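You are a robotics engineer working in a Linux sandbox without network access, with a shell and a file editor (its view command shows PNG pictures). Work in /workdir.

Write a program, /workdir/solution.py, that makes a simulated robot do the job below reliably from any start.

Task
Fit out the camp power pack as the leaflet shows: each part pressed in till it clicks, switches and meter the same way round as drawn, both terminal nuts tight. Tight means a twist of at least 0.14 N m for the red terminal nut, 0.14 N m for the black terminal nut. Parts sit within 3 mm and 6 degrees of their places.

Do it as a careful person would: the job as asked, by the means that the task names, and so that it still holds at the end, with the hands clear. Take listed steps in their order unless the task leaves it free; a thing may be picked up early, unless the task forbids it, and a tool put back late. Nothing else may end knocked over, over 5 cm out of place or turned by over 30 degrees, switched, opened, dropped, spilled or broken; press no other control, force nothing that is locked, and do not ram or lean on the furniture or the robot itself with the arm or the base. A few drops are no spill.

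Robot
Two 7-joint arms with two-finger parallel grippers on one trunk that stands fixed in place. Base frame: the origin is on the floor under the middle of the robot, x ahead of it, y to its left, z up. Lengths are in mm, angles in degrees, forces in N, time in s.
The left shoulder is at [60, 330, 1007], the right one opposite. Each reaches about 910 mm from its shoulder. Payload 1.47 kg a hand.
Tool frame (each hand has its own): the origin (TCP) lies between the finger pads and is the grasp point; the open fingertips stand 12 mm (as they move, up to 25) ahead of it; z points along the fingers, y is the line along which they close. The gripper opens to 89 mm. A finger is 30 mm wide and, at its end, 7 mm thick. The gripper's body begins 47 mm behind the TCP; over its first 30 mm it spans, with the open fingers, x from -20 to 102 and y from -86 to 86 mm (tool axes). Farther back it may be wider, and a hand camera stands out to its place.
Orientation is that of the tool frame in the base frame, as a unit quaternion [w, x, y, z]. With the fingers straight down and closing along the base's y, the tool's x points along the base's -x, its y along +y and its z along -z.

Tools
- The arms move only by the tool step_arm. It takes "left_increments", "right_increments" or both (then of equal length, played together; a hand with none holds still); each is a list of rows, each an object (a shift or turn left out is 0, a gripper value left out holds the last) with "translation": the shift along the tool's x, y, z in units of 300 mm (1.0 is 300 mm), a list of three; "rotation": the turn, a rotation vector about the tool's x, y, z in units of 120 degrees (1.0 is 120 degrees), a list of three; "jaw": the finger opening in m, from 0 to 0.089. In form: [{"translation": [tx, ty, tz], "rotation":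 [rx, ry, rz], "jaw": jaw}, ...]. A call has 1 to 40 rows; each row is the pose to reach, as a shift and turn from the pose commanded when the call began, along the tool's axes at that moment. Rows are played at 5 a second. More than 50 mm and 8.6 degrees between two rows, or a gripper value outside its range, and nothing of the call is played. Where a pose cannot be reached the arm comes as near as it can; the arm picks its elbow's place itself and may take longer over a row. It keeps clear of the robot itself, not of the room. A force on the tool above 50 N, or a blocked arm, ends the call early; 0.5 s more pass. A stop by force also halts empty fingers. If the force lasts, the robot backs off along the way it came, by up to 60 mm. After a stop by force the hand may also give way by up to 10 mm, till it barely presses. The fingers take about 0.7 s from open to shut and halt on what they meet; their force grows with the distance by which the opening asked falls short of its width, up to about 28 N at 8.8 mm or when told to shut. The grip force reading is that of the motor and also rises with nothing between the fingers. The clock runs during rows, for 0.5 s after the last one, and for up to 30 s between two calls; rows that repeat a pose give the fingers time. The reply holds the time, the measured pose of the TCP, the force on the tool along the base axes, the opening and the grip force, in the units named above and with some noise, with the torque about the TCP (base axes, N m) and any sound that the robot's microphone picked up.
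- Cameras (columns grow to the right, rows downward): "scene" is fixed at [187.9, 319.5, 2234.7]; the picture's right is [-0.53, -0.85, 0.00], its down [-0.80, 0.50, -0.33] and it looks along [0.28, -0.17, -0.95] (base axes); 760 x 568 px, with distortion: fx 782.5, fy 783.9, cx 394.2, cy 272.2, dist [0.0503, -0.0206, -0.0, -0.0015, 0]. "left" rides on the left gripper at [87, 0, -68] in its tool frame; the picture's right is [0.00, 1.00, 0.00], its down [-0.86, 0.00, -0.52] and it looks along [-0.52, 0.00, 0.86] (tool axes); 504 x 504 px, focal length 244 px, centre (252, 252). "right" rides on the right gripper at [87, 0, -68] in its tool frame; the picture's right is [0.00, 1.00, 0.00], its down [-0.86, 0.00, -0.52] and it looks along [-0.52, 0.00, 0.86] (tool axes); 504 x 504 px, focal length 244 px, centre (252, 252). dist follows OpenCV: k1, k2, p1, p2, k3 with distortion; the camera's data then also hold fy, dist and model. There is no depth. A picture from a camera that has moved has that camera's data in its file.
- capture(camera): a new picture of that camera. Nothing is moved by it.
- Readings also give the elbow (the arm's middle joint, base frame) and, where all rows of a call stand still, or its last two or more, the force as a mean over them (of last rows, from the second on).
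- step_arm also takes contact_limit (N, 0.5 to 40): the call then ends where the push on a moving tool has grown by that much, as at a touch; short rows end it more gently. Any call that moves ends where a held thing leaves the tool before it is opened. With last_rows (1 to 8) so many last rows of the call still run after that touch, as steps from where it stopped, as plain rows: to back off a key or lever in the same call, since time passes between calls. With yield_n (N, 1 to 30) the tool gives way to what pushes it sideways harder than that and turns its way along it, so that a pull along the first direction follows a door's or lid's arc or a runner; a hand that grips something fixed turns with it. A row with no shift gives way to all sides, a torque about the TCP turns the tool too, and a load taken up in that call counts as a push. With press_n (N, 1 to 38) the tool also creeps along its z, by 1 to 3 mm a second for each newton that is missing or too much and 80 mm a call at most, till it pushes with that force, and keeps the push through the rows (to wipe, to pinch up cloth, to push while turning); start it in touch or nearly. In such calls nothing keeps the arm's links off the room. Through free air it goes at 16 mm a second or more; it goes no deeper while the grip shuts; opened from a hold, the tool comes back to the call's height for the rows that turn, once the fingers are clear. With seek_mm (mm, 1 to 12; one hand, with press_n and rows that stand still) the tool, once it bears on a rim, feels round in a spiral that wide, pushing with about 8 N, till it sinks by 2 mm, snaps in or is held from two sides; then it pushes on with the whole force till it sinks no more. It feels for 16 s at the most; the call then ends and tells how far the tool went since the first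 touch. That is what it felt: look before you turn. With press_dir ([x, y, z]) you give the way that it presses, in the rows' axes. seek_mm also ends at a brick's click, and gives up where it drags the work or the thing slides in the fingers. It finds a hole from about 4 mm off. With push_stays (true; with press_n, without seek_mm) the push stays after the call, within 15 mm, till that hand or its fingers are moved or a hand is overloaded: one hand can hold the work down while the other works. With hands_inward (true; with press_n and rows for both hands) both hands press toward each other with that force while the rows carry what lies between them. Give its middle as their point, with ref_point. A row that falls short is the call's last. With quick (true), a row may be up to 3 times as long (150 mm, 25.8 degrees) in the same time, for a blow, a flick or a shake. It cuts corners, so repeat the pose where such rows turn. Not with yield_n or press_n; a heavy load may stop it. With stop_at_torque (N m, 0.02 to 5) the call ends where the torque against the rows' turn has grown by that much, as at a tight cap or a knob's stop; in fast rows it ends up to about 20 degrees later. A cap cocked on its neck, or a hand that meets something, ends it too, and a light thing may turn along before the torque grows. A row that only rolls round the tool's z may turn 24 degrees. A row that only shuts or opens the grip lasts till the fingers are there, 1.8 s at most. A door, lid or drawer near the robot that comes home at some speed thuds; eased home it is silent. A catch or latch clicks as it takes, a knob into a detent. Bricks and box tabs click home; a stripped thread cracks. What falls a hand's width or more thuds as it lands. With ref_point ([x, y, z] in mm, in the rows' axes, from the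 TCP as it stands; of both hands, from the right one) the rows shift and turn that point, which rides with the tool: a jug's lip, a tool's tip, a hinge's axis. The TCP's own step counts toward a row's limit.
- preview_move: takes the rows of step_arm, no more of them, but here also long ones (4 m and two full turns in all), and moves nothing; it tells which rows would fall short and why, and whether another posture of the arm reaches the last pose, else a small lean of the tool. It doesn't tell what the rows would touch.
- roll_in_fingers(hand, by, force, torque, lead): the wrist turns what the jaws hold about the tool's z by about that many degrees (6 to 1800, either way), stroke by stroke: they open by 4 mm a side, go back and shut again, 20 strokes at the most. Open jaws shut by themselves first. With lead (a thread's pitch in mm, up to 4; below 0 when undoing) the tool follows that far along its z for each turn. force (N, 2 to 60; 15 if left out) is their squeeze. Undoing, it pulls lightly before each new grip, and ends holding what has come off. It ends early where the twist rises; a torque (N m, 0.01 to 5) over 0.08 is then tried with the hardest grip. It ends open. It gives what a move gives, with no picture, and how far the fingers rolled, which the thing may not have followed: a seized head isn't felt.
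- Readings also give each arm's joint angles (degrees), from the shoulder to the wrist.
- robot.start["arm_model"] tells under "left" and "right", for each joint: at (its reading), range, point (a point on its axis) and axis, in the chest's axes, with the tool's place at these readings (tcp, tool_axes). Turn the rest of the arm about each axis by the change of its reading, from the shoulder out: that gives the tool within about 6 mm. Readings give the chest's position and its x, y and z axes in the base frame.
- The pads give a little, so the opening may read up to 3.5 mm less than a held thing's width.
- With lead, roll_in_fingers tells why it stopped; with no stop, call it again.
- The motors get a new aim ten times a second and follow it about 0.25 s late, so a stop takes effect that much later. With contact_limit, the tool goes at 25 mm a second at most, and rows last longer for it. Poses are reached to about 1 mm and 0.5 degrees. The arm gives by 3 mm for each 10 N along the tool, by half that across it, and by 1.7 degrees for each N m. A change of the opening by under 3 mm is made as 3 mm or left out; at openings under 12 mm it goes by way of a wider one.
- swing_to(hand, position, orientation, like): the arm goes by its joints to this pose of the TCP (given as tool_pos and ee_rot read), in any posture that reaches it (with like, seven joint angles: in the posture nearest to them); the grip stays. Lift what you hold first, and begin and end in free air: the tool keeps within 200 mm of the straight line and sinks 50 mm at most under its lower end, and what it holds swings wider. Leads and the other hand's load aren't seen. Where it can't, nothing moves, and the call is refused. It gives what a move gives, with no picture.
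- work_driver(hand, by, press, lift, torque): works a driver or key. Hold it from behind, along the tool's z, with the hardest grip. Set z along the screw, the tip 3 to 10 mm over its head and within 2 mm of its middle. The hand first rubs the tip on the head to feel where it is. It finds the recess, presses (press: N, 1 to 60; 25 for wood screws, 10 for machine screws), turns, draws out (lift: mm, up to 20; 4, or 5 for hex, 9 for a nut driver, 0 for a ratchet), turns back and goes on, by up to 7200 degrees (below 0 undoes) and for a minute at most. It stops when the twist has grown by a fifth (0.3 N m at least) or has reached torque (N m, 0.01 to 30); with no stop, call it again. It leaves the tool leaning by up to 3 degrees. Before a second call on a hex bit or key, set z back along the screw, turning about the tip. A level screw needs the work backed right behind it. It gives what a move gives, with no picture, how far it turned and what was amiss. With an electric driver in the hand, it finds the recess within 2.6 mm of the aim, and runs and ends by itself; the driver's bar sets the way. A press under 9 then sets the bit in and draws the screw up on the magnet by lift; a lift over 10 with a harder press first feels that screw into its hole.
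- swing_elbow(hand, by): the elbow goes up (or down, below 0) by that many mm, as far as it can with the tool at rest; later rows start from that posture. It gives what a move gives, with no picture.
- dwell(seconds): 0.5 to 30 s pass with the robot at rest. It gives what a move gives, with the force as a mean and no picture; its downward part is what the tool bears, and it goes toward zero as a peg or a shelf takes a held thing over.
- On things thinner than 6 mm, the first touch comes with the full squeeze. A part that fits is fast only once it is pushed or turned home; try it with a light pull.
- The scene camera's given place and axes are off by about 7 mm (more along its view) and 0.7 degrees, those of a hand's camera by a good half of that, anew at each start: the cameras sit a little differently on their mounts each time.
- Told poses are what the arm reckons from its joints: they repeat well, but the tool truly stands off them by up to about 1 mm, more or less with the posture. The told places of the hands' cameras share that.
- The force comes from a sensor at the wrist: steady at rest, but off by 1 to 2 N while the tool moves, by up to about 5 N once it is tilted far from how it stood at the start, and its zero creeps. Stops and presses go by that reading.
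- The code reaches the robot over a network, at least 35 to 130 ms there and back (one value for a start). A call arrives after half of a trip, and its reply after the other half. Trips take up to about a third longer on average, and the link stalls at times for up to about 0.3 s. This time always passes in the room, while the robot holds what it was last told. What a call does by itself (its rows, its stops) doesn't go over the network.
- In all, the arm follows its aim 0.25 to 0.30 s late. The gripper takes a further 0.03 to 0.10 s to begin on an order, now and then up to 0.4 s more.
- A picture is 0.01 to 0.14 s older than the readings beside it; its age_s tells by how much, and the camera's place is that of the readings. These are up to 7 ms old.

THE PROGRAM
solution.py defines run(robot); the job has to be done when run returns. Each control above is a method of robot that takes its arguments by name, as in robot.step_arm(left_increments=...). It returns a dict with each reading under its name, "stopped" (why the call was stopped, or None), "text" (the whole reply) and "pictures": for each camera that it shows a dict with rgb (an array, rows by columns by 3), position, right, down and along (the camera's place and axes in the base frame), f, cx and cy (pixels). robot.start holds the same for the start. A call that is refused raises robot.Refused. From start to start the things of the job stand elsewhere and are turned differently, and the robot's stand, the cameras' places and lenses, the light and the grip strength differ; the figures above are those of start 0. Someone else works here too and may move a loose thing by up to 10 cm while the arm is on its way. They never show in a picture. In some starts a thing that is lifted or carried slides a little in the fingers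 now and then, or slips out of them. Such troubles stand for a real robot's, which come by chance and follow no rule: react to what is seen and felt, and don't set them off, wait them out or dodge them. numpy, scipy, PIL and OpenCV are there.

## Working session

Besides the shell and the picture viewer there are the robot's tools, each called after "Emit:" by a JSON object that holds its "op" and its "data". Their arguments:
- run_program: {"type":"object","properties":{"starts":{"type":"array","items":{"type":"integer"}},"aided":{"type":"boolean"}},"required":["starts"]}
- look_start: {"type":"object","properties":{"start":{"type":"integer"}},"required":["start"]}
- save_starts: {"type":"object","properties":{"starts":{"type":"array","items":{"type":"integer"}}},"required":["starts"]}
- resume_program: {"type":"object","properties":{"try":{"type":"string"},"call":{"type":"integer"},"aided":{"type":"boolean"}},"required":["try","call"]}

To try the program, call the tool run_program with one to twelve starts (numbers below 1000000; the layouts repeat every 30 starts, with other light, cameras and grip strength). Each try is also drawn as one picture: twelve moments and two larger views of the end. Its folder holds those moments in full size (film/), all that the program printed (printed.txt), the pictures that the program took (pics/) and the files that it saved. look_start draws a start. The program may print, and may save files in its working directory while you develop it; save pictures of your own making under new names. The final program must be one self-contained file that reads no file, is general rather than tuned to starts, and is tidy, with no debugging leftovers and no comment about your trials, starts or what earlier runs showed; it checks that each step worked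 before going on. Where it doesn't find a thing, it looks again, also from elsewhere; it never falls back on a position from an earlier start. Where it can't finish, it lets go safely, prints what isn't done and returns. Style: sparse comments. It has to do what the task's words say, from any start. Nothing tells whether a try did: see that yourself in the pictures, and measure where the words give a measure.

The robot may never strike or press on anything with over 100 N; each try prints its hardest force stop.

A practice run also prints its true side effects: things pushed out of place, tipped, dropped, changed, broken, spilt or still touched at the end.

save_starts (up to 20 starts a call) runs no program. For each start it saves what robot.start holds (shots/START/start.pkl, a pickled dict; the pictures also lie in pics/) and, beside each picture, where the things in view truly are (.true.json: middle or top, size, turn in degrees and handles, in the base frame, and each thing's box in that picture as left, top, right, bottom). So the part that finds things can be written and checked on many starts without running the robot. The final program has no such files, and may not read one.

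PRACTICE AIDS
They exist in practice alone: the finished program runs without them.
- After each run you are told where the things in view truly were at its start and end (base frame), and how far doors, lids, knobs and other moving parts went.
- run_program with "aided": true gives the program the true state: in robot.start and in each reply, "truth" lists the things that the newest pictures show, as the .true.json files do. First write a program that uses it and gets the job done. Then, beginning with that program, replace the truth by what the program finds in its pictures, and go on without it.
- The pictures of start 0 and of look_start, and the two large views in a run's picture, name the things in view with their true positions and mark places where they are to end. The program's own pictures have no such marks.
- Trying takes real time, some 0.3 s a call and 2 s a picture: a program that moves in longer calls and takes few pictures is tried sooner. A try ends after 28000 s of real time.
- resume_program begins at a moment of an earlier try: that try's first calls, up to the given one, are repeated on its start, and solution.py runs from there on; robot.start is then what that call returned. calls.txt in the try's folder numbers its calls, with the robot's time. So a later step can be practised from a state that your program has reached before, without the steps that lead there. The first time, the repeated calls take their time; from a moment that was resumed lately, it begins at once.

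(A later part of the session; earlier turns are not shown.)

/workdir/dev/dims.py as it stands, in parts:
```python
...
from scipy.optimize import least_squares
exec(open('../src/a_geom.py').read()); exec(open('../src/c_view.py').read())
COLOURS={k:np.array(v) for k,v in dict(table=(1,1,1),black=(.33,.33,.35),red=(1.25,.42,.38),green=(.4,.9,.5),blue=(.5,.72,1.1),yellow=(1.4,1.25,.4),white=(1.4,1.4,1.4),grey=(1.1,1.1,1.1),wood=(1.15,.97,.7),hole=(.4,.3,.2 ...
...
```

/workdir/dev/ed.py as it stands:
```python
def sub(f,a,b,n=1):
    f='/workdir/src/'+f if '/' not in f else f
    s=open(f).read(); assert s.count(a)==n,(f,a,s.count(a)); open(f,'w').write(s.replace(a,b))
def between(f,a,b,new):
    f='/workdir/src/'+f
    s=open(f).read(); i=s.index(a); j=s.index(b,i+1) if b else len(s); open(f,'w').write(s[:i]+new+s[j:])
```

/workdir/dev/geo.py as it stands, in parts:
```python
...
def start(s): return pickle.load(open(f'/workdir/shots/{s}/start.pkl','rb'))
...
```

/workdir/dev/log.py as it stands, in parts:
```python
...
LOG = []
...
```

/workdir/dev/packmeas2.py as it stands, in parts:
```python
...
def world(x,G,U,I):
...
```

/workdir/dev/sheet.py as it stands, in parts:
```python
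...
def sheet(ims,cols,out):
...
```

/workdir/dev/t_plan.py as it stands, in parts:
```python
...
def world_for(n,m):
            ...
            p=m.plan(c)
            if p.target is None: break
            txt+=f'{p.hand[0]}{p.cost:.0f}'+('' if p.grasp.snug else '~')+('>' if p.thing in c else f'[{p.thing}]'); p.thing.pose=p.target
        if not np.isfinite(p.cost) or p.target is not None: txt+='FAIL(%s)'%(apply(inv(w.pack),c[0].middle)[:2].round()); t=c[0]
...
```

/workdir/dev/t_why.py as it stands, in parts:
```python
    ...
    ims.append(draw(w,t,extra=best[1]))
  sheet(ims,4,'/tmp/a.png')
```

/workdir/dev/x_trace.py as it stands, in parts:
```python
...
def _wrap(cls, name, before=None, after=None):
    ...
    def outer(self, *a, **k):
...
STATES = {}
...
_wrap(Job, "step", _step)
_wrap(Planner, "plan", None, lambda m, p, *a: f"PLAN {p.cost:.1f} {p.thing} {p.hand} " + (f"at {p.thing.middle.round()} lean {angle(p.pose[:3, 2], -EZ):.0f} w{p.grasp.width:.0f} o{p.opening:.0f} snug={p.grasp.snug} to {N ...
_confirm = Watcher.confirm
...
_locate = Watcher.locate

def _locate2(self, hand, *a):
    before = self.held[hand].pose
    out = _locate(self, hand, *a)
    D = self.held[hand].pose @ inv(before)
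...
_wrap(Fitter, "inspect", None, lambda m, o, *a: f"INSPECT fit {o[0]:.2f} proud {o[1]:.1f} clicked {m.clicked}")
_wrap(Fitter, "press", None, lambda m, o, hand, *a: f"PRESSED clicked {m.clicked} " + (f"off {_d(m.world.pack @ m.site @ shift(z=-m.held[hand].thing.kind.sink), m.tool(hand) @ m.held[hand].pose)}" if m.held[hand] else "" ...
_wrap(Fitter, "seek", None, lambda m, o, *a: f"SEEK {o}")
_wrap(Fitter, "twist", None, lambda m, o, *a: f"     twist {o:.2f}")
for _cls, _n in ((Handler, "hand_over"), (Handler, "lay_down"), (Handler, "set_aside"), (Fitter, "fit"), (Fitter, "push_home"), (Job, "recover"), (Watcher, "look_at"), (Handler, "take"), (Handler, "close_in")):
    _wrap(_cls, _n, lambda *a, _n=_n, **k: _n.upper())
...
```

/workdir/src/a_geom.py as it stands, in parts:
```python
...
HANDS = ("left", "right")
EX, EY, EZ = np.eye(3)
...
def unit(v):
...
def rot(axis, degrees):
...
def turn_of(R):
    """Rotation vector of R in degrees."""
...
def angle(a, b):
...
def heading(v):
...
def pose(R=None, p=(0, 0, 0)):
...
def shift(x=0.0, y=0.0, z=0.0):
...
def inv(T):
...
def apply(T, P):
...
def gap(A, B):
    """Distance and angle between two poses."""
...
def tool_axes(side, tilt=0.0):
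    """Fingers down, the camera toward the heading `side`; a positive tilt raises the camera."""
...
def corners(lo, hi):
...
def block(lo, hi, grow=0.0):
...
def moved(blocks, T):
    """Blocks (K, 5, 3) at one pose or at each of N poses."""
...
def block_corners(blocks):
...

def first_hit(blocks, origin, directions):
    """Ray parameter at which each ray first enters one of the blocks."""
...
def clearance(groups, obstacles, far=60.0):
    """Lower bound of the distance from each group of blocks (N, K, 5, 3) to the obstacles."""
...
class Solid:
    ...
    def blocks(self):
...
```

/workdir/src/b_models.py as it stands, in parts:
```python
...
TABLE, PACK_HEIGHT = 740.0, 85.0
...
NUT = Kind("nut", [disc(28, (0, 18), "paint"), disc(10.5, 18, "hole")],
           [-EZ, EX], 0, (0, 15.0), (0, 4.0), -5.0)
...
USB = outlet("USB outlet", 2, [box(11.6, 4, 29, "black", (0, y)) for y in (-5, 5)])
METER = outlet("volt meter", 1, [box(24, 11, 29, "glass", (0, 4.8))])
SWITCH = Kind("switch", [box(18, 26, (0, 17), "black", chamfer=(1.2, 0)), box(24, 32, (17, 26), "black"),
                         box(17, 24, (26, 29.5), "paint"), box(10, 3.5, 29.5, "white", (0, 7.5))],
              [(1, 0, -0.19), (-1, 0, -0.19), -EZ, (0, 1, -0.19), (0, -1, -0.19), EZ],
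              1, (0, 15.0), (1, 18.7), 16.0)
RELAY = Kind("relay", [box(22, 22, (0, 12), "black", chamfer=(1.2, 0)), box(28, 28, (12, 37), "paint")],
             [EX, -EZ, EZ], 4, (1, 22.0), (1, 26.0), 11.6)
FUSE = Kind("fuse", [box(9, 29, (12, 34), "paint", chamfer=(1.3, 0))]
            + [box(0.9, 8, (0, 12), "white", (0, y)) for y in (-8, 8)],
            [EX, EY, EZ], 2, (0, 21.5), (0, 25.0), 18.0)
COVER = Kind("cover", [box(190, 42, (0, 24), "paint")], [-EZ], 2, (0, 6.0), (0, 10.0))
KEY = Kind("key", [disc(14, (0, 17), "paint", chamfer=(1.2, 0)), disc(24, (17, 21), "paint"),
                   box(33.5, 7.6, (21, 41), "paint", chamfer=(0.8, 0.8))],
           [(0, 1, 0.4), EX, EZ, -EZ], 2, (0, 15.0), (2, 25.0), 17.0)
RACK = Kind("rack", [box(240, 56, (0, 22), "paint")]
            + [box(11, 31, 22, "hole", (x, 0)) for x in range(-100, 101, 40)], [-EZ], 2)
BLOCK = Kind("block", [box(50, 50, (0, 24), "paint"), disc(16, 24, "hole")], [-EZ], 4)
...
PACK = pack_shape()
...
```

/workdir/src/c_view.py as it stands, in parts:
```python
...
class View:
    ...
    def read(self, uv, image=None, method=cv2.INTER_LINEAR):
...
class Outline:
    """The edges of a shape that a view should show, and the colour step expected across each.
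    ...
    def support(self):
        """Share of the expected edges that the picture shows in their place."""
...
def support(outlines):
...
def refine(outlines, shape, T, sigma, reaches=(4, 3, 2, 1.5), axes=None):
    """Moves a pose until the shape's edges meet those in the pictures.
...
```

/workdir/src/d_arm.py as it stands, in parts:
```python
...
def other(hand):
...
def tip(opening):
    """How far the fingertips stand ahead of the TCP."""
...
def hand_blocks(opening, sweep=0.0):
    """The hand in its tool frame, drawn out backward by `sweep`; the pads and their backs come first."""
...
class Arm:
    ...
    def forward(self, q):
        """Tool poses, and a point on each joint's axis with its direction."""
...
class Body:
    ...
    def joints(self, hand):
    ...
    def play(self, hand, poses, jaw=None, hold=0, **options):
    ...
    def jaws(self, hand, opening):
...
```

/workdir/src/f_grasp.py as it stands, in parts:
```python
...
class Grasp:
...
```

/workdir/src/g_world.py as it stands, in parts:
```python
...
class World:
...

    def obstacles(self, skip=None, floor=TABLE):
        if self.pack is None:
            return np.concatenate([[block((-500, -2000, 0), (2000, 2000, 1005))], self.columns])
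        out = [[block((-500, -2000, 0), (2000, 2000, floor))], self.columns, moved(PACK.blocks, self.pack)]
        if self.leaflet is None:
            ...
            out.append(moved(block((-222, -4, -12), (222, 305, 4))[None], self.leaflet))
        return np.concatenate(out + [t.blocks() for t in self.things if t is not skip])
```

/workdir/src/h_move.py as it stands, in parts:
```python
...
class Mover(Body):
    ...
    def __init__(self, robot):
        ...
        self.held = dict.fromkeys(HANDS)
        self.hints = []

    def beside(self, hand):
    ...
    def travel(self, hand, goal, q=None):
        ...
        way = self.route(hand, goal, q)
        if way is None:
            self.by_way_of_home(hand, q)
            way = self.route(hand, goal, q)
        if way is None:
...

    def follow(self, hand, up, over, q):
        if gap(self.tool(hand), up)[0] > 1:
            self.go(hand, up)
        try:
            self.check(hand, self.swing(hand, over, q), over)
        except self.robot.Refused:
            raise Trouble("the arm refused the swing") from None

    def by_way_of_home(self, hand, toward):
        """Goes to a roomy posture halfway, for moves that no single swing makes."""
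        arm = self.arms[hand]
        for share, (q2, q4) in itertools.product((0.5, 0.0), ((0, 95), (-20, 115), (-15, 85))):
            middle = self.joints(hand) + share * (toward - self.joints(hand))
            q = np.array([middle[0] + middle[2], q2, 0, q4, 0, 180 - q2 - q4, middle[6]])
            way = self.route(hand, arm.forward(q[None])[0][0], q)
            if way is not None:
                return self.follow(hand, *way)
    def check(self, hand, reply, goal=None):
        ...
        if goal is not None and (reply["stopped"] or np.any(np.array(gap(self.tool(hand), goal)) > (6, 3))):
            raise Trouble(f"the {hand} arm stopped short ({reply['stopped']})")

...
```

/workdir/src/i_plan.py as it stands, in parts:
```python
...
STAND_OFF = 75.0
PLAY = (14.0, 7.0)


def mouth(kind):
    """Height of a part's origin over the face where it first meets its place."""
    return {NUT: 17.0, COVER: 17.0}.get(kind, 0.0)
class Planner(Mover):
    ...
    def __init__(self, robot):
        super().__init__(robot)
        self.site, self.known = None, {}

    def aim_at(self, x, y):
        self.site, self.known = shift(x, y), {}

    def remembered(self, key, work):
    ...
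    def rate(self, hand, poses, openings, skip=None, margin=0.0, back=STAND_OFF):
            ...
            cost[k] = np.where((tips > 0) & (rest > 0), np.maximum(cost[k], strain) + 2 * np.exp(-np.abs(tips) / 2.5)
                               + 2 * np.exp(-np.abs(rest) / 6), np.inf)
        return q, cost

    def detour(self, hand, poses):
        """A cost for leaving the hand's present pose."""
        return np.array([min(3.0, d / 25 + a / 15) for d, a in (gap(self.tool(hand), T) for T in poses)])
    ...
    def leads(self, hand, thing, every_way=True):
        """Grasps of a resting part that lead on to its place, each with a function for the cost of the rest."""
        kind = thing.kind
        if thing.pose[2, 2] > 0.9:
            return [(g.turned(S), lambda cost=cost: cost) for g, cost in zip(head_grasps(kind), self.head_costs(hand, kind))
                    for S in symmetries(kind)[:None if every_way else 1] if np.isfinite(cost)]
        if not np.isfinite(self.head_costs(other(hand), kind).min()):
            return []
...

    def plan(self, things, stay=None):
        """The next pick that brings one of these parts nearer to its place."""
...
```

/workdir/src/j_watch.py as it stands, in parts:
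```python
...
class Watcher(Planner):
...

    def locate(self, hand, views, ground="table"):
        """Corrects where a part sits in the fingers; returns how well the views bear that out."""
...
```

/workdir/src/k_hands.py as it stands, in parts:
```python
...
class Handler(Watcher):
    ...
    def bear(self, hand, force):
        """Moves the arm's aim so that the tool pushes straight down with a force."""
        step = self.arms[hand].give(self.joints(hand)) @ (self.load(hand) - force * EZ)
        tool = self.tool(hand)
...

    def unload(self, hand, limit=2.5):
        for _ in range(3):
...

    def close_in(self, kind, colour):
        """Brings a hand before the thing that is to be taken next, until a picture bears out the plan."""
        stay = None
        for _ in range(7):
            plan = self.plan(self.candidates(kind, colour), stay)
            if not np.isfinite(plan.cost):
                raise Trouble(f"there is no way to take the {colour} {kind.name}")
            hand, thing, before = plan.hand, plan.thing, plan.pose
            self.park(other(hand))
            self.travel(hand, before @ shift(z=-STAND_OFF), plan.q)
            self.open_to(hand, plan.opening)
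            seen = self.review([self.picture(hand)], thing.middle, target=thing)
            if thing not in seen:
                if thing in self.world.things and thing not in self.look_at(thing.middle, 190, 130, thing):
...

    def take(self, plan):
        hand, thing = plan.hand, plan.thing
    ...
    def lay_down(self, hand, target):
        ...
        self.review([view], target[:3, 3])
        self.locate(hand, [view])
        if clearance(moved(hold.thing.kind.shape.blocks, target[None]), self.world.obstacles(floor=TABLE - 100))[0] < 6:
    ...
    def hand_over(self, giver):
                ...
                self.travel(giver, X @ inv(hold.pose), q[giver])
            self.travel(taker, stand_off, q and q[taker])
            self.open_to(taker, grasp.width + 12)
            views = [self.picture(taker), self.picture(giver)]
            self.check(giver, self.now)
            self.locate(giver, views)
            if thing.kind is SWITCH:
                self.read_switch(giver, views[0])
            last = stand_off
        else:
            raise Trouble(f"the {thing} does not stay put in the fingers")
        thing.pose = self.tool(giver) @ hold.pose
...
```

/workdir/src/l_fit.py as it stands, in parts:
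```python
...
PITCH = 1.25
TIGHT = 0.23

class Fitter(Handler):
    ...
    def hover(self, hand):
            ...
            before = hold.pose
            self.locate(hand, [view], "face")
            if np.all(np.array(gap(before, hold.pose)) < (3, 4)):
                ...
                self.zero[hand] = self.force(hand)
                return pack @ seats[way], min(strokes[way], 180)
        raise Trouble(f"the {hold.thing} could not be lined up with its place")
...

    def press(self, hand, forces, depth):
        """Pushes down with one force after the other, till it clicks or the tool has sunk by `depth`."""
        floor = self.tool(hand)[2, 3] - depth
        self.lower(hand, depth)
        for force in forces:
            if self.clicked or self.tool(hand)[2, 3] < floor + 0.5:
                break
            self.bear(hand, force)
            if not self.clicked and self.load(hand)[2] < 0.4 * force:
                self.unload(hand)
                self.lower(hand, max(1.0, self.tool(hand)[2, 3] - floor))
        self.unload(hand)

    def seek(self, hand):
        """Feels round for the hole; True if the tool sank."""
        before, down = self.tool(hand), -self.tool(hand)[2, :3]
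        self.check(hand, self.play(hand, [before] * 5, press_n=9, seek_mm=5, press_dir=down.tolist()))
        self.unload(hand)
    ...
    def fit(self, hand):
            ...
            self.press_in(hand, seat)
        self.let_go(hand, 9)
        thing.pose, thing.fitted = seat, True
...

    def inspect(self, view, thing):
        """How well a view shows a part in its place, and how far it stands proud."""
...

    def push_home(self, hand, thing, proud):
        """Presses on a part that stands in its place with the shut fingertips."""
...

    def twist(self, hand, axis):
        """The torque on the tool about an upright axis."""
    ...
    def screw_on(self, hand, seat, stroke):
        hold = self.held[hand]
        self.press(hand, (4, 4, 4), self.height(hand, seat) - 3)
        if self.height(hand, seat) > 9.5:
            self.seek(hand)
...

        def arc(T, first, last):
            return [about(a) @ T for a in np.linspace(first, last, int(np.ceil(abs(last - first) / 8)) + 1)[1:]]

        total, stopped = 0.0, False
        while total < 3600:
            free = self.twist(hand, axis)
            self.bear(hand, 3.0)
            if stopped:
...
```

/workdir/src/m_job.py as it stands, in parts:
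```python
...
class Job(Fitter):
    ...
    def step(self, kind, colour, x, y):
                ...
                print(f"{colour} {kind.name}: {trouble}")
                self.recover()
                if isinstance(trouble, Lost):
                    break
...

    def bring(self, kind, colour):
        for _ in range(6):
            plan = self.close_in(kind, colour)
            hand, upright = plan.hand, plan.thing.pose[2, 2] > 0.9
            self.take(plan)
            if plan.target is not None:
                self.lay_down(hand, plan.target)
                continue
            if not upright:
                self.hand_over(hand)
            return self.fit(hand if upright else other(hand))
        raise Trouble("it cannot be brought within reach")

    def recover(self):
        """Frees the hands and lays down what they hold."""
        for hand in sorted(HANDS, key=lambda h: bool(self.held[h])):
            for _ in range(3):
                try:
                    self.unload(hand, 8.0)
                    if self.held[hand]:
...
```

```bash
cd /workdir/dev; python - <<'E'
from ed import *
between('h_move.py','    def follow(','    def by_way_of_home','''    def follow(self, hand, up, over, q):
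        if gap(self.tool(hand), up)[0] > 1:
            self.go(hand, up)
        for share in (1.0, 0.5, 1.0, 0.5, 1.0):
            posture = self.joints(hand) + share * (q - self.joints(hand))
            goal = over if share == 1 else self.arms[hand].forward(posture[None])[0][0]
            try:
                self.check(hand, self.swing(hand, goal, posture), goal)
            except self.robot.Refused:
                continue
            if share == 1:
                return
        self.balked[hand].append(over)
        raise Trouble("the arm refused the swing")

''')
sub('h_move.py','''        self.hints = []
''','''        self.hints, self.balked = [], {hand: [] for hand in HANDS}
''')
sub('h_move.py','''            raise Trouble(f"the {hand} arm stopped short''','''            self.balked[hand].append(goal)
            raise Trouble(f"the {hand} arm stopped short''')
sub('h_move.py','''        if way is None:
            raise Trouble("no free way")''','''        if way is None:
            self.balked[hand].append(goal)
            raise Trouble("no free way")''')
sub('i_plan.py','''np.exp(-np.abs(rest) / 6), np.inf)
''','''np.exp(-np.abs(rest) / 6), np.inf)
        for T in self.balked[hand]:
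            alike = np.einsum("nij,ij->n", poses[:, :3, :3], T[:3, :3]) > 2.9
            cost += 3.0 * (alike & (np.linalg.norm((poses[:, :2, 3] - T[:2, 3]), axis=1) < 70))
''')
sub('i_plan.py','''        self.site, self.known = shift(x, y), {}
''','''        self.site, self.known, self.balked = shift(x, y), {}, {hand: [] for hand in HANDS}
''')
sub('m_job.py','''                self.recover()
                if isinstance''','''                self.known = {}
                self.recover()
                if isinstance''')
sub('k_hands.py','''            self.travel(hand, before @ shift(z=-STAND_OFF), plan.q)
            self.open_to(hand, plan.opening)
''','''            self.open_to(hand, plan.opening)
            self.travel(hand, before @ shift(z=-STAND_OFF), plan.q)
''')
sub('k_hands.py','''            self.travel(taker, stand_off, q and q[taker])
            self.open_to(taker, grasp.width + 12)
            views = [self.picture(taker), self.picture(giver)]
            self.check(giver, self.now)
            self.locate(giver, views)
            if thing.kind is SWITCH:
                self.read_switch(giver, views[0])
''','''            self.open_to(taker, grasp.width + 12)
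            self.travel(taker, stand_off, q and q[taker])
            self.locate(giver, self.picture(giver))
            view = self.picture(taker)
            self.check(giver, self.now)
            self.locate(giver, view, sigma=(1.3, 1.3, 1.3, 0.5, 0.5, 0.5))
            if thing.kind is SWITCH:
                self.read_switch(giver, view)
''')
sub('k_hands.py','self.locate(hand, [view])','self.locate(hand, view)')
sub('k_hands.py','''@ (self.load(hand) - force * EZ)''','''@ (self.load(hand) * (0.7, 0.7, 1) - force * EZ)''')
sub('k_hands.py','''    def unload(self, hand, limit=2.5):''','''    def unload(self, hand, limit=3.5):''')
between('j_watch.py','    def locate(',None,'''    def locate(self, hand, view, ground="table", sigma=(0.8, 0.2, 0.4, 0.2, 0.5, 0.3)):
        """Corrects where a part sits in the fingers; returns how well the view bears that out."""
        hold, tool = self.held[hand], self.tool(hand)
        thing, shape = hold.thing, hold.thing.kind.shape
        screens = np.concatenate([self.blocks(h)[:13] for h in HANDS] + [moved(PACK.blocks[:1], self.world.pack)])

        def outlines(T):
            return [Outline(view, shape, T, thing.colour, ground=ground, screens=screens)]

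        def fitted(start, sigma, reaches):
            T = refine(outlines, shape, start, sigma, reaches, tool[:3, :3])
            return support(outlines(T)), T

        sigma = np.add(sigma, (0, 0, 0, 0, 0, 3.0 * (thing.kind in (USB, METER))))
        score, best = fitted(tool @ hold.pose, sigma, (5, 3.5, 2, 1.5))
        hold.pose = inv(tool) @ best
        return score
''')
sub('l_fit.py','self.locate(hand, [view], "face")','self.locate(hand, view, "face")')
sub('l_fit.py','min(strokes[way], 180)','strokes[way]')
sub('l_fit.py','TIGHT = 0.23','TIGHT = 0.25')
between('l_fit.py','    def press(','    def seek(','''    def press(self, hand, forces, depth):
        """Pushes down ever harder, till it clicks or the tool has sunk by `depth`; returns the force borne."""
        floor, borne = self.tool(hand)[2, 3] - depth, 0.0
        if self.load(hand)[2] < 3.5:
            self.lower(hand, depth)
        for force in forces:
            if self.clicked or self.tool(hand)[2, 3] < floor + 0.5:
                break
            self.bear(hand, force)
            borne = self.load(hand)[2]
            if not self.clicked and borne < 0.4 * force:
                self.unload(hand)
                self.lower(hand, max(1.0, self.tool(hand)[2, 3] - floor))
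        return borne

''')
sub('l_fit.py','''        before, down = self.tool(hand), -self.tool(hand)[2, :3]
''','''        self.unload(hand)
        before, down = self.tool(hand), -self.tool(hand)[2, :3]
''')
between('l_fit.py','        self.let_go(hand, 9)','    def inspect(','''        home = self.height(hand, seat) < 4 and self.clicked
        self.unload(hand)
        self.let_go(hand, 9)
        thing.pose, thing.fitted = seat, True
        self.world.things.append(thing)
        self.rise(hand, 50)
        fit, proud = self.inspect(self.picture(hand), thing)
        if thing.kind is not NUT and not home:
            self.push_home(hand, thing)

    def press_in(self, hand, seat):
        kind = self.held[hand].thing.kind
        for _ in range(3):
            self.press(hand, (6, 8), self.height(hand, seat) + 2.5)
            if self.clicked or self.height(hand, seat) < 8.5:
                break
            self.seek(hand)
        else:
            raise Trouble(f"the {kind.name} does not go into its place")
        for again in (True, False):
            if not self.clicked:
                self.press(hand, (12, 15, 19, 22, 25, 28, 28), self.height(hand, seat) + 2.5)
            if self.clicked or not (again and self.height(hand, seat) > 3 and self.seek(hand)):
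                break

''')
between('l_fit.py','    def push_home(','    def twist(','''    def push_home(self, hand, thing):
        """Presses on a part that stands in its place with the shut fingertips."""
        R = self.tool(hand)[:3, :3]
        top = apply(thing.pose, (0, 0, thing.kind.shape.hi[2]))
        self.jaws(hand, 0)
        self.go(hand, pose(R, top - lowest(hand_blocks(0.0)[:2], R) + 14 * EZ), 60)
        self.zero[hand] = self.force(hand)
        borne = self.press(hand, (12, 20, 26, 31, 35, 39, 42, 44, 44), 26)
        self.unload(hand)
        self.rise(hand, 40)
        self.jaws(hand, 45)
        fit, proud = self.inspect(self.picture(hand), thing)
        if not self.clicked and not (borne > 40 and fit > 0.3 and proud < 2):
            raise Trouble(f"the {thing} did not click in")

''')
sub('l_fit.py','''        self.press(hand, (4, 4, 4), self.height(hand, seat) - 3)
        if self.height(hand, seat) > 9.5:''','''        self.press(hand, (4, 5, 5), self.height(hand, seat) - 3)
        if self.height(hand, seat) > 9.5:''')
sub('l_fit.py','''        def arc(T, first, last):
            return [about(a) @ T for a in np.linspace(first, last, int(np.ceil(abs(last - first) / 8)) + 1)[1:]]

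        total, stopped = 0.0, False
        while total < 3600:
            free = self.twist(hand, axis)
''','''        def arc(T, first, last, step=8):
            return [about(a) @ T for a in np.linspace(first, last, int(np.ceil(abs(last - first) / step)) + 1)[1:]]

        total, stopped, free = 0.0, False, 0.0
        while total < 3600:
''')
sub('l_fit.py','''            self.unload(hand)
            self.jaws(hand, hold.width + 9)
            self.play(hand, arc(shift(z=-min(above, total / 360 * PITCH)) @ start, -max(turned, 1), 0))
            self.zero[hand] = self.force(hand)
''','''            self.unload(hand, 5.0)
            self.jaws(hand, hold.width + 9)
            back = arc(shift(z=-min(above, total / 360 * PITCH)) @ start, -max(turned, 1), 0, 15)
            self.play(hand, back, hold=1, quick=True)
            self.zero[hand] = self.force(hand)
            free = self.twist(hand, axis)
''')
sub('a_geom.py','''def first_hit(''','''def lowest(blocks, R):
    """The middle of the lowest corners of blocks that are turned by R."""
    P = block_corners(blocks).reshape(-1, 3) @ R.T
    low = P[P[:, 2] < P[:, 2].min() + 1.5]
    return np.array([*low[:, :2].mean(0), low[:, 2].min()])


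def first_hit(''')
sub('/workdir/dev/x_trace.py','''def _locate2(self, hand, *a):
    before = self.held[hand].pose
    out = _locate(self, hand, *a)''','''def _locate2(self, hand, *a, **k):
    before = self.held[hand].pose
    out = _locate(self, hand, *a, **k)''')
sub('/workdir/dev/x_trace.py','''_wrap(Fitter, "seek"''','''

def _seated(m, out, hand, seat):
    hold = m.held[hand]
    D = inv(m.tool(hand)) @ seat
    STATES[f"true{len(LOG) - 1}"] = (D, m.clicked)
    return f"SEATED {m.clicked} err {(D - hold.pose)[:3, 3].round(1)} {turn_of(D[:3, :3] @ hold.pose[:3, :3].T).round(1)} F={m.load(hand)[2]:.0f}"


_wrap(Fitter, "press_in", None, _seated)
_wrap(Fitter, "seek"''')
s=open('/workdir/dev/x_trace.py').read(); i=s.index('_wrap(Fitter, "press", None'); j=s.index('\n',i)
open('/workdir/dev/x_trace.py','w').write(s[:i]+'''_wrap(Fitter, "press", None, lambda m, o, hand, *a: f"PRESSED {m.clicked} {o:.0f}N " + (f"h={m.height(hand, m.world.pack @ m.site @ shift(z=-m.held[hand].thing.kind.sink)):.1f}" if m.held[hand] else ""))'''+s[j:])
E
cat t_why.py | head -24
```

```text
from t_plan import *
def draw(w,t,size=300,half=200,extra=None):
    im=np.full((size,size,3),200,np.uint8); c=t.middle; k=size/2/half
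    def px(P): return np.int32(np.round(np.c_[-(P[:,1]-c[1])*k+size/2,-(P[:,0]-c[0])*k+size/2]*16))
    B=[(b,(90,90,90)) for b in w.obstacles()[3:]]+[(b,(255,0,0)) for b in t.blocks()]
    for b,col in B: cv2.fillConvexPoly(im,cv2.convexHull(px(block_corners(b))),col,cv2.LINE_AA,4)
    if extra is not None:
        for b in extra: cv2.polylines(im,[cv2.convexHull(px(block_corners(b)))],True,(0,0,255),1,cv2.LINE_AA,4)
    return im
def upto(a):
    n,i=map(int,a.split(':'))
    class R: start=start(n)
    m=Planner(R); world_for(n,m); w=m.world
    for j,(kind,col,x,y) in enumerate(STEPS[:i+1]):
        m.aim_at(x,y); c=[t for t in w.loose() if t.kind is kind and t.colour==col]
        t=m.plan(c).thing if len(c)>1 else c[0]; t=t or c[0]
        if j<i: t.pose=w.pack@shift(x,y,-kind.sink); t.fitted=True
    return m,w,t
if __name__=='__main__':
  ims=[]
  for a in sys.argv[1:]:
    m,w,t=upto(a); kind=t.kind
    print(a,t,t.middle.round(),'pack',w.pack[:2,3].round(),'yaw',round(heading(t.pose[:3,2 if t.pose[2,2]<.9 else 0])),[(h,round(np.linalg.norm((t.middle-m.arms[h].shoulder)[:2]))) for h in HANDS])
    G=table_grasps(kind,t.rest,False)+loose_grasps(kind,t.rest); P=np.array([t.pose@g.pose for g in G]); best=(-99,None)
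```

```bash
cd /workdir/dev; export OMP_NUM_THREADS=1 OPENBLAS_NUM_THREADS=1; grep -h FAIL /tmp/p1.txt /tmp/p2.txt; cat > t_tmp.py <<'E'
from t_why import *
ims=[]
for n in (2,3,28,13,15,24):
    class R: start=start(n)
    m=Planner(R); world_for(n,m); w=m.world; s=330; k=s/900; im=np.full((s,s,3),150,np.uint8); c=apply(w.pack,(0,80,0))
    px=lambda P: np.int32(np.round(np.c_[-(P[:,1]-c[1])*k+s/2,-(P[:,0]-c[0])*k+s/2]*16))
    cv2.fillConvexPoly(im,px(w.table),(215,215,215),cv2.LINE_AA,4)
    for b in [moved(PACK.blocks[:1],w.pack)[0],moved(block((-222,-4,-12),(222,305,4))[None],w.leaflet)[0]]: cv2.fillConvexPoly(im,cv2.convexHull(px(block_corners(b))),(90,90,90),cv2.LINE_AA,4)
    for t in w.things:
        col={COVER:(0,200,255),SWITCH:(0,0,0),FUSE:(255,0,0),RELAY:(255,255,255),RACK:(200,150,80),BLOCK:(200,150,80),KEY:(255,0,255)}.get(t.kind,(0,120,0))
        for b in t.blocks(): cv2.fillConvexPoly(im,cv2.convexHull(px(block_corners(b))),col,cv2.LINE_AA,4)
    for h in HANDS:
        for r in (725,843): cv2.circle(im,tuple(px(m.arms[h].shoulder[None])[0].tolist()),int(r*k*16),(0,0,255),1,cv2.LINE_AA,4)
    cv2.putText(im,str(n),(4,16),0,.6,(255,255,0),2); ims.append(im)
sheet(ims,3,'/tmp/a.png')
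E
python t_tmp.py
```

```text
2 14s 3li:FAIL([ 95. 182.]) 6sw:l7>r3 7sw:l7 9sw:r8>r3 16fu:l12>l3 18co:FAIL([-289.  235.])
3 27s 6sw:r7>r3 7sw:l7>l3 16fu:l7>l3 18co:FAIL([-31. 148.])
13 18s 3li:r9>l3 4US:r8>l3 6sw:FAIL([-13. 154.]) 7sw:l8>r3 9sw:l9~>l3 11re:FAIL([ 82. 151.]) 13fu:r10>r3 17fu:l10>l3
15 18s 4US:r6>l3 6sw:l8>r3 7sw:l8>r3 9sw:l10>l4 13fu:l13>l3 14fu:FAIL([-22. 158.]) 15fu:l11>l3 16fu:r9>r3 17fu:l11~>l3
24 19s 7sw:r9>r3 9sw:FAIL([  1. 181.]) 13fu:l8>l3 14fu:l12~>l3
28 15s 13fu:r9>r3 14fu:l9>l3 15fu:l6>l3 18co:FAIL([-23. 157.])
```

View /tmp/a.png

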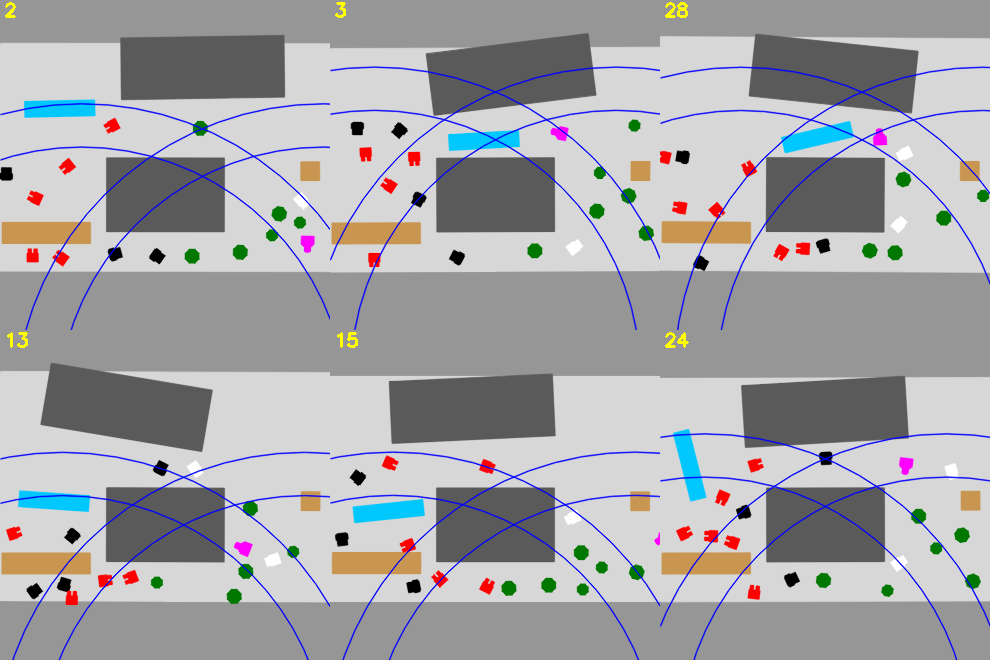

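```bash
cd /workdir/dev; export OMP_NUM_THREADS=1 OPENBLAS_NUM_THREADS=1; python - <<'E'
from ed import *
sub('i_plan.py','''PLAY = (14.0, 7.0)
''','''PLAY = (14.0, 7.0)

# The cover, held near one end, serves as a stick to push things out from behind the pack.
STICK = Grasp(pose(tool_axes(180, 46), (70, 0, 14)) @ shift(z=-tip(42)), 42.0, 1.0)
''')
sub('i_plan.py','''        self.site, self.known = None, {}
''','''        self.site, self.known, self.stick_hand = None, {}, None
''')
sub('i_plan.py','''        kind = thing.kind
        if thing.pose[2, 2] > 0.9:
''','''        kind = thing.kind
        if self.stick_hand:
            return [(STICK.turned(S), lambda: 1.0) for S in symmetries(kind) if hand == self.stick_hand]
        if thing.pose[2, 2] > 0.9:
''')
between('i_plan.py','    def plan(self',None,'''    def havens(self, thing):
        """Straight moves that bring a thing to where it can be lifted, each with a cost."""
        world, moves, costs = self.world, [], []
        firm = np.concatenate([world.obstacles(thing, TABLE - 100)[:3 + len(PACK.blocks) + 1]]
                              + [t.blocks() for t in world.things if t.kind in (RACK, BLOCK)])
        for turn in range(0, 360, 15):
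            steps = np.outer(np.arange(0, 301, 20), world.pack[:3, :3] @ rot(EZ, turn) @ EX)
            blocks = moved(thing.blocks(), [shift(*step) for step in steps])
            room, company = clearance(blocks, firm), clearance(blocks, world.obstacles(thing, TABLE - 100))
            free = np.cumprod((room > min(room[0], 10) - 1) & (world.within(thing.middle + steps) > 45))
            crowded = np.maximum.accumulate(company < min(company[0], 8) - 1)
            chosen = [k for k in range(2, len(steps), 2) if free[k]]
            moves += list(steps[chosen])
            costs += list(chosen * np.array(0.15) + 5 * crowded[chosen])
        if not moves:
            return []
        sides = heading(thing.pose[:3, 0]) + (np.array([-12, 0, 12]) if thing.kind is COVER else np.arange(0, 180, 30))
        probes = np.array([pose(tool_axes(side + back, lean), (0, 0, 7 + lean / 4)) @ shift(z=-tip(40))
                           for side in sides for back in (0, 180) for lean in (0, 18, 32)])
        spots = np.array([shift(*(thing.middle + move)[:2], TABLE) for move in moves])
        ease = np.min([self.rate(hand, (spots[:, None] @ probes).reshape(-1, 4, 4), 50, thing)[1] for hand in HANDS], 0)
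        ease = ease.reshape(len(moves), len(sides), -1).min(2)
        costs = costs + np.minimum(ease, 9).mean(1)
        return [(costs[k], moves[k]) for k in np.argsort(costs) if np.isfinite(ease[k]).sum() >= 2]

    @staticmethod
    def drag_poses(thing, way):
        """Poses in which the shut fingers bear on a thing's flat top, and their costs."""
        P = np.vstack(thing.bodies())
        top = P[P[:, 2] > P[:, 2].max() - 0.3]
        if len(top) < 4 or np.linalg.svd(top - top.mean(0))[1][1] < 5 * np.sqrt(len(top)):
            return np.zeros((0, 4, 4)), np.zeros(0)
        spot = top.mean(0) + 50 * (thing.kind is COVER) * (way @ thing.pose[:3, 0]) * thing.pose[:3, 0]
        turns = [tool_axes(side, lean) for side in range(0, 360, 30) for lean in (0, 15, 26, 36, 46, -15, -26, -36)]
        poses = np.array([pose(R, spot - lowest(hand_blocks(0.0)[:2], R)) for R in turns])
        return poses, 1.5 * (1 + poses[:, 2, 2])

    @staticmethod
    def push_poses(thing, way, stick):
        """Poses in which a flat side of the shut fingers or of the stick stands behind a thing, and their costs."""
        if stick:
            end = apply(inv(STICK.pose), corners((-95, -21, 0), (-95, 21, 24)))
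        else:
            end = corners((-15, -7, tip(0)), (15, 7, tip(0)))
        across, poses, costs = np.cross(EZ, way), [], []
        behind = ((np.vstack(thing.bodies()) - thing.middle) @ way).min() - 9
        for turn, tilt in itertools.product(range(0, 360, 90), (0, 7, -7, 13, -13, 20, -20) + (30, -30) * (not stick)):
            R = rot(way, tilt) @ tool_axes(heading(way) + turn, -44 * stick)
            P = end @ R.T
            spot = thing.middle + way * (behind - (P @ way).max()) - across * (P @ across).mean()
            poses.append(pose(R, (*spot[:2], TABLE + 2.5 - P[:, 2].min())))
            costs.append((42 - np.ptp(P @ across)) / 7 + (tilt / 16) ** 2 + 5 * stick)
        return np.array(poses), np.array(costs)

    def slide_plan(self, thing, hands=HANDS, means=("drag", "push", "stick")):
        """The best way to move a thing that cannot be lifted along the table."""
        best, obstacles = Plan(np.inf), self.world.obstacles(thing, TABLE - 20)
        stick = moved(COVER.shape.blocks, inv(STICK.pose))
        if thing.kind is COVER or any(t.kind is COVER and t.fitted for t in self.world.things):
            means = [m for m in means if m != "stick"]
        for (cost, move), by, hand in itertools.product(self.havens(thing)[:40], means, hands):
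            if 12 + cost + 5 * (by == "stick") > best.cost or by == "push" and thing.kind is COVER:
                continue
            starts, more = self.drag_poses(thing, unit(move)) if by == "drag" else self.push_poses(thing, unit(move), by == "stick")
            worst = np.zeros(len(starts))
            for share in (0, 1, 0.5, 0.25, 0.75):
                k = np.flatnonzero(12 + cost + more + worst < best.cost)
                if len(k):
                    poses = shift(*(share * move)) @ starts[k]
                    rated = self.rate(hand, poses, STICK.width * (by == "stick"), thing, back=20)[1]
                    if by == "stick":
                        rated[clearance(moved(stick, poses), obstacles) < 5] = np.inf
                    worst[k] = np.maximum(worst[k], rated)
            total = 12 + cost + more + worst
            if len(total) and total.min() < best.cost:
                best = Slide(total.min(), thing, hand, by, starts[np.argmin(total)], move)
        return best

    def plan(self, things, stay=None):
        """The next move that brings one of these parts nearer to its place."""
        best = min((self.direct_plan(t, stay) for t in things), key=by_cost)
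        if best.cost > 7.5:
            best = min([best] + [self.shift_plan(t, stay) for t in things], key=by_cost)
        if best.cost > 17:
            best = min([best] + [way(t) for t in things for way in (self.clearing_plan, self.slide_plan)], key=by_cost)
        return best


def by_cost(plan):
    return plan.cost


class Plan:
    """A pick; with a target, the thing is only to be put down there."""

    def __init__(self, cost, thing=None, hand=None, grasp=None, opening=None, q=None, target=None):
        self.cost, self.thing, self.hand, self.grasp = cost, thing, hand, grasp
        self.opening, self.q, self.target = opening, q, target

    @property
    def pose(self):
        return self.thing.pose @ self.grasp.pose


class Slide:
    """A move of a thing along the table, by a tool that starts at a pose."""

    def __init__(self, cost, thing, hand, means, start, move):
        self.cost, self.thing, self.hand = cost, thing, hand
        self.means, self.start, self.move = means, start, move
''')
sub('i_plan.py','''        firm = np.concatenate([world.obstacles(thing, TABLE - 100)[:3 + len(PACK.blocks) + 1]]
                              + [t.blocks() for t in world.things if t.kind in (RACK, BLOCK)])
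''','''        firm = world.obstacles([t for t in world.loose() if t.kind not in (RACK, BLOCK)], TABLE - 100)
''')
sub('g_world.py','''    def obstacles(self, skip=None, floor=TABLE):
''','''    def obstacles(self, skip=None, floor=TABLE):
        """Blocks for all that stands in the way, but for a thing or a list of things."""
        skip = skip if isinstance(skip, list) else [skip]
''')
sub('g_world.py','if t is not skip]','if t not in skip]')
# hands
sub('k_hands.py','''        stay = None
        for _ in range(7):
            plan = self.plan(self.candidates(kind, colour), stay)
            if not np.isfinite(plan.cost):
                raise Trouble(f"there is no way to take the {colour} {kind.name}")
''','''        stay, looked = None, False
        for _ in range(8):
            things = self.candidates(kind, colour)
            plan = self.plan(things, stay)
            if isinstance(plan, Slide) or not np.isfinite(plan.cost):
                if looked and plan.thing:
                    return plan
                if looked:
                    raise Trouble(f"there is no way to take the {colour} {kind.name}")
                thing = plan.thing or things[0]
                self.look_at(thing.middle, 190, 160, thing)
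                stay, looked = None, True
                continue
''')
sub('k_hands.py','''    def take(self, plan):''','''    def fetch(self, kind, colour, done=lambda: False):
        """Lifts a part, moving it or others about first where that is needed; returns the hand."""
        for _ in range(9):
            if done():
                return None
            plan = self.close_in(kind, colour)
            if isinstance(plan, Slide):
                self.slide(plan)
                continue
            self.take(plan)
            if plan.target is None:
                return plan.hand
            self.lay_down(plan.hand, plan.target)
        raise Trouble(f"the {colour} {kind.name} cannot be brought within reach")

    def slide(self, plan):
        hand, thing, start = plan.hand, plan.thing, plan.start
        if plan.means == "stick":
            self.stick_hand = hand
            try:
                self.fetch(COVER, "clear")
            finally:
                self.stick_hand = None
        else:
            self.jaws(hand, 0)
        self.park(other(hand))
        self.travel(hand, shift(z=35) @ start)
        self.zero[hand] = self.force(hand)
        landed = self.lower(hand, 43) and self.tool(hand)[2, 3] < start[2, 3] + 5
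        if landed:
            self.play(hand, [shift(z=-2.0 if plan.means == "drag" else 2.2) @ self.tool(hand)], hold=1)
            before = self.tool(hand)[:3, 3]
            self.feel(hand, shift(*plan.move) @ self.tool(hand), 10.0)
            gone = (self.tool(hand)[:3, 3] - before) @ unit(plan.move) - 9 * (plan.means != "drag")
            thing.pose = shift(*(max(gone, 0) * unit(plan.move))) @ thing.pose
            if plan.means != "drag":
                self.line(hand, shift(*(-6 * unit(plan.move))) @ self.tool(hand))
        self.check(hand, self.line(hand, shift(z=50) @ self.tool(hand), 100))
        if self.held[hand]:
            self.set_aside(hand)
        if thing not in self.look_at(thing.middle, 220, 160, thing) and thing in self.world.things:
            self.forget(thing)

    def take(self, plan):''')
between('m_job.py','    def bring(','    def recover','''    def bring(self, kind, colour):
        if kind is COVER:
            self.free_key()
        hand = self.fetch(kind, colour)
        if self.held[hand].rest[2, 2] < 0.9:
            self.hand_over(hand)
            hand = other(hand)
        self.fit(hand)

    def free_key(self):
        """Moves the key out now if that takes the cover, which will not be at hand later."""
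        for _ in range(3):
            key = self.candidates(KEY, "red")[0]
            plan = None if self.any_picks(key) else self.slide_plan(key)
            if not (isinstance(plan, Slide) and plan.means == "stick"):
                return
            self.slide(plan)

''')
sub('k_hands.py','''colour, done=lambda: False):''','''colour):''')
sub('k_hands.py','''            if done():
                return None
''','')
sub('i_plan.py','''    def slide_plan(self, thing, hands=HANDS, means=("drag", "push", "stick")):''','''    def slide_plan(self, thing):''')
sub('i_plan.py','''        if thing.kind is COVER or any(t.kind is COVER and t.fitted for t in self.world.things):
            means = [m for m in means if m != "stick"]
''','''        means = ["drag"]
        if thing.kind is not COVER:
            means += ["push"] + ["stick" for t in self.world.loose() if t.kind is COVER]
''')
sub('i_plan.py','means, hands):','means, HANDS):')
sub('i_plan.py',' > best.cost or by == "push" and thing.kind is COVER:',' > best.cost:')
sub('/workdir/dev/x_trace.py','''(f"at {p.thing.middle''','''(f"SLIDE {p.means} {p.thing.middle.round()} by {p.move.round()}" if isinstance(p, Slide) else f"at {p.thing.middle''')
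sub('/workdir/dev/x_trace.py','(Handler, "take"),','(Handler, "take"), (Handler, "slide"),')
sub('/workdir/dev/t_plan.py','''            if p.target is None: break
''','''            if isinstance(p,Slide):
                txt+=f'{p.hand[0]}{p.cost:.0f}-{p.means}{(inv(w.pack)[:3,:3]@p.move)[:2].round()}'; 
                if p.means=='stick':
                    m.stick_hand=p.hand; s=m.plan([t for t in w.things if t.kind is COVER]); m.stick_hand=None; txt+=f'(cover {s.hand} {s.cost:.0f} {getattr(s,"target",0) is not None} tilt {angle((p.start@inv(STICK.pose))[:3,0],EZ):.0f} wide {abs(p.start[:3,1]@unit(p.move))<.5})'
                p.thing.pose=shift(*p.move)@p.thing.pose; p.target=1; continue
            if p.target is None: break
''')
E
python t_plan.py 2 3 13 > /tmp/p1.txt 2>&1 & python t_plan.py 28 15 24; wait; cat /tmp/p1.txt
```

```text
28 19s 13fu:r9>r3 14fu:l9>l3 15fu:l6>l3 18co:l14-drag[-20.  35.]l2
15 24s 4US:r6>l3 6sw:l8>r3 7sw:l8>r3 9sw:l10>l4 13fu:l13>l3 14fu:l27-stick[-280.    0.](cover left 6 True tilt 20 wide True)l12>l3 15fu:l11>l3 16fu:r9>r3 17fu:l11~>l3
24 30s 7sw:r9>r3 9sw:r28-stick[160.   0.](cover left 10 True tilt 20 wide True)r10~>r3 13fu:l8>l3 14fu:l12~>l3
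2 24s 3li:r21-stick[ 173. -100.](cover left 21 True tilt 7 wide True)r6>l2 6sw:l7>r3 7sw:l7 9sw:r8>r3 16fu:l12>l3 18co:l16-drag[ -41. -155.]l1
3 34s 6sw:r7>r3 7sw:l7>l3 16fu:l7>l3 18co:l14-drag[-200.    0.]l1
13 23s 3li:r9>l3 4US:r8>l3 6sw:FAIL([-13. 154.]) 7sw:l8>r3 9sw:l9~>l3 11re:l26-stick[193. -52.](cover left 8 True tilt 7 wide False)r4 13fu:r10>r3 17fu:l10>l3
```

```bash
cd /workdir; ls; ls src dev runs | head -120; wc -l src/*.py
```

```text
dev
pics
runs
shots
solution.py
src
start0
dev:
allplans.sh
build.py
cal2.pkl
dims.py
dims2.py
dims3.py
ed.py
ev.sh
ex1.py
ex2.py
ex3.py
geo.py
lib0.py
log.py
off.py
ortho.py
packmeas.py
packmeas2.py
packs.pkl
pics.py
seg.sh
sheet.py
t_arm.py
t_cal.py
t_grasp.py
t_held.py
t_margin.py
t_pack.py
t_plan.py
t_show.py
t_stock.py
t_table.py
t_tmp.py
t_why.py
tr.sh
worlds
x_base.py
x_drag.py
x_e1.py
x_e2.py
x_e3.py
x_e4.py
x_hand.py
x_phys.py
x_survey.py
x_trace.py
x_w1.py

runs:
003_start2
004_start0
005_start1
006_start1
007_start0
007_start1
007_start13
007_start2
007_start21
007_start4
008_start0
008_start1
008_start13
008_start21
009_start1
010_start1
011_start1
012_start1
013_start1
014_start1
015_start1
016_start1
017_start1
018_start0
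018_start1
018_start10
018_start11
018_start2
018_start3
018_start4
018_start5
018_start6
018_start7
018_start8
018_start9
019_start12
019_start13
019_start14
019_start15
019_start16
019_start17
019_start18
019_start19
019_start20
020_start21
020_start22
020_start23
020_start24
020_start25
020_start26
020_start27
020_start28
020_start29
021_start1
022_start1
023_start1
024_start1
025_start0
025_start1
025_start5
025_start8
026_start5

src:
a_geom.py
b_models.py
c_view.py
d_arm.py
e_find.py
e_stock.py
   257 src/a_geom.py
   101 src/b_models.py
   185 src/c_view.py
   177 src/d_arm.py
   103 src/e_find.py
   193 src/e_stock.py
   111 src/f_grasp.py
    82 src/g_world.py
   146 src/h_move.py
   375 src/i_plan.py
   180 src/j_watch.py
   230 src/k_hands.py
   179 src/l_fit.py
    67 src/m_job.py
  2386 total
```

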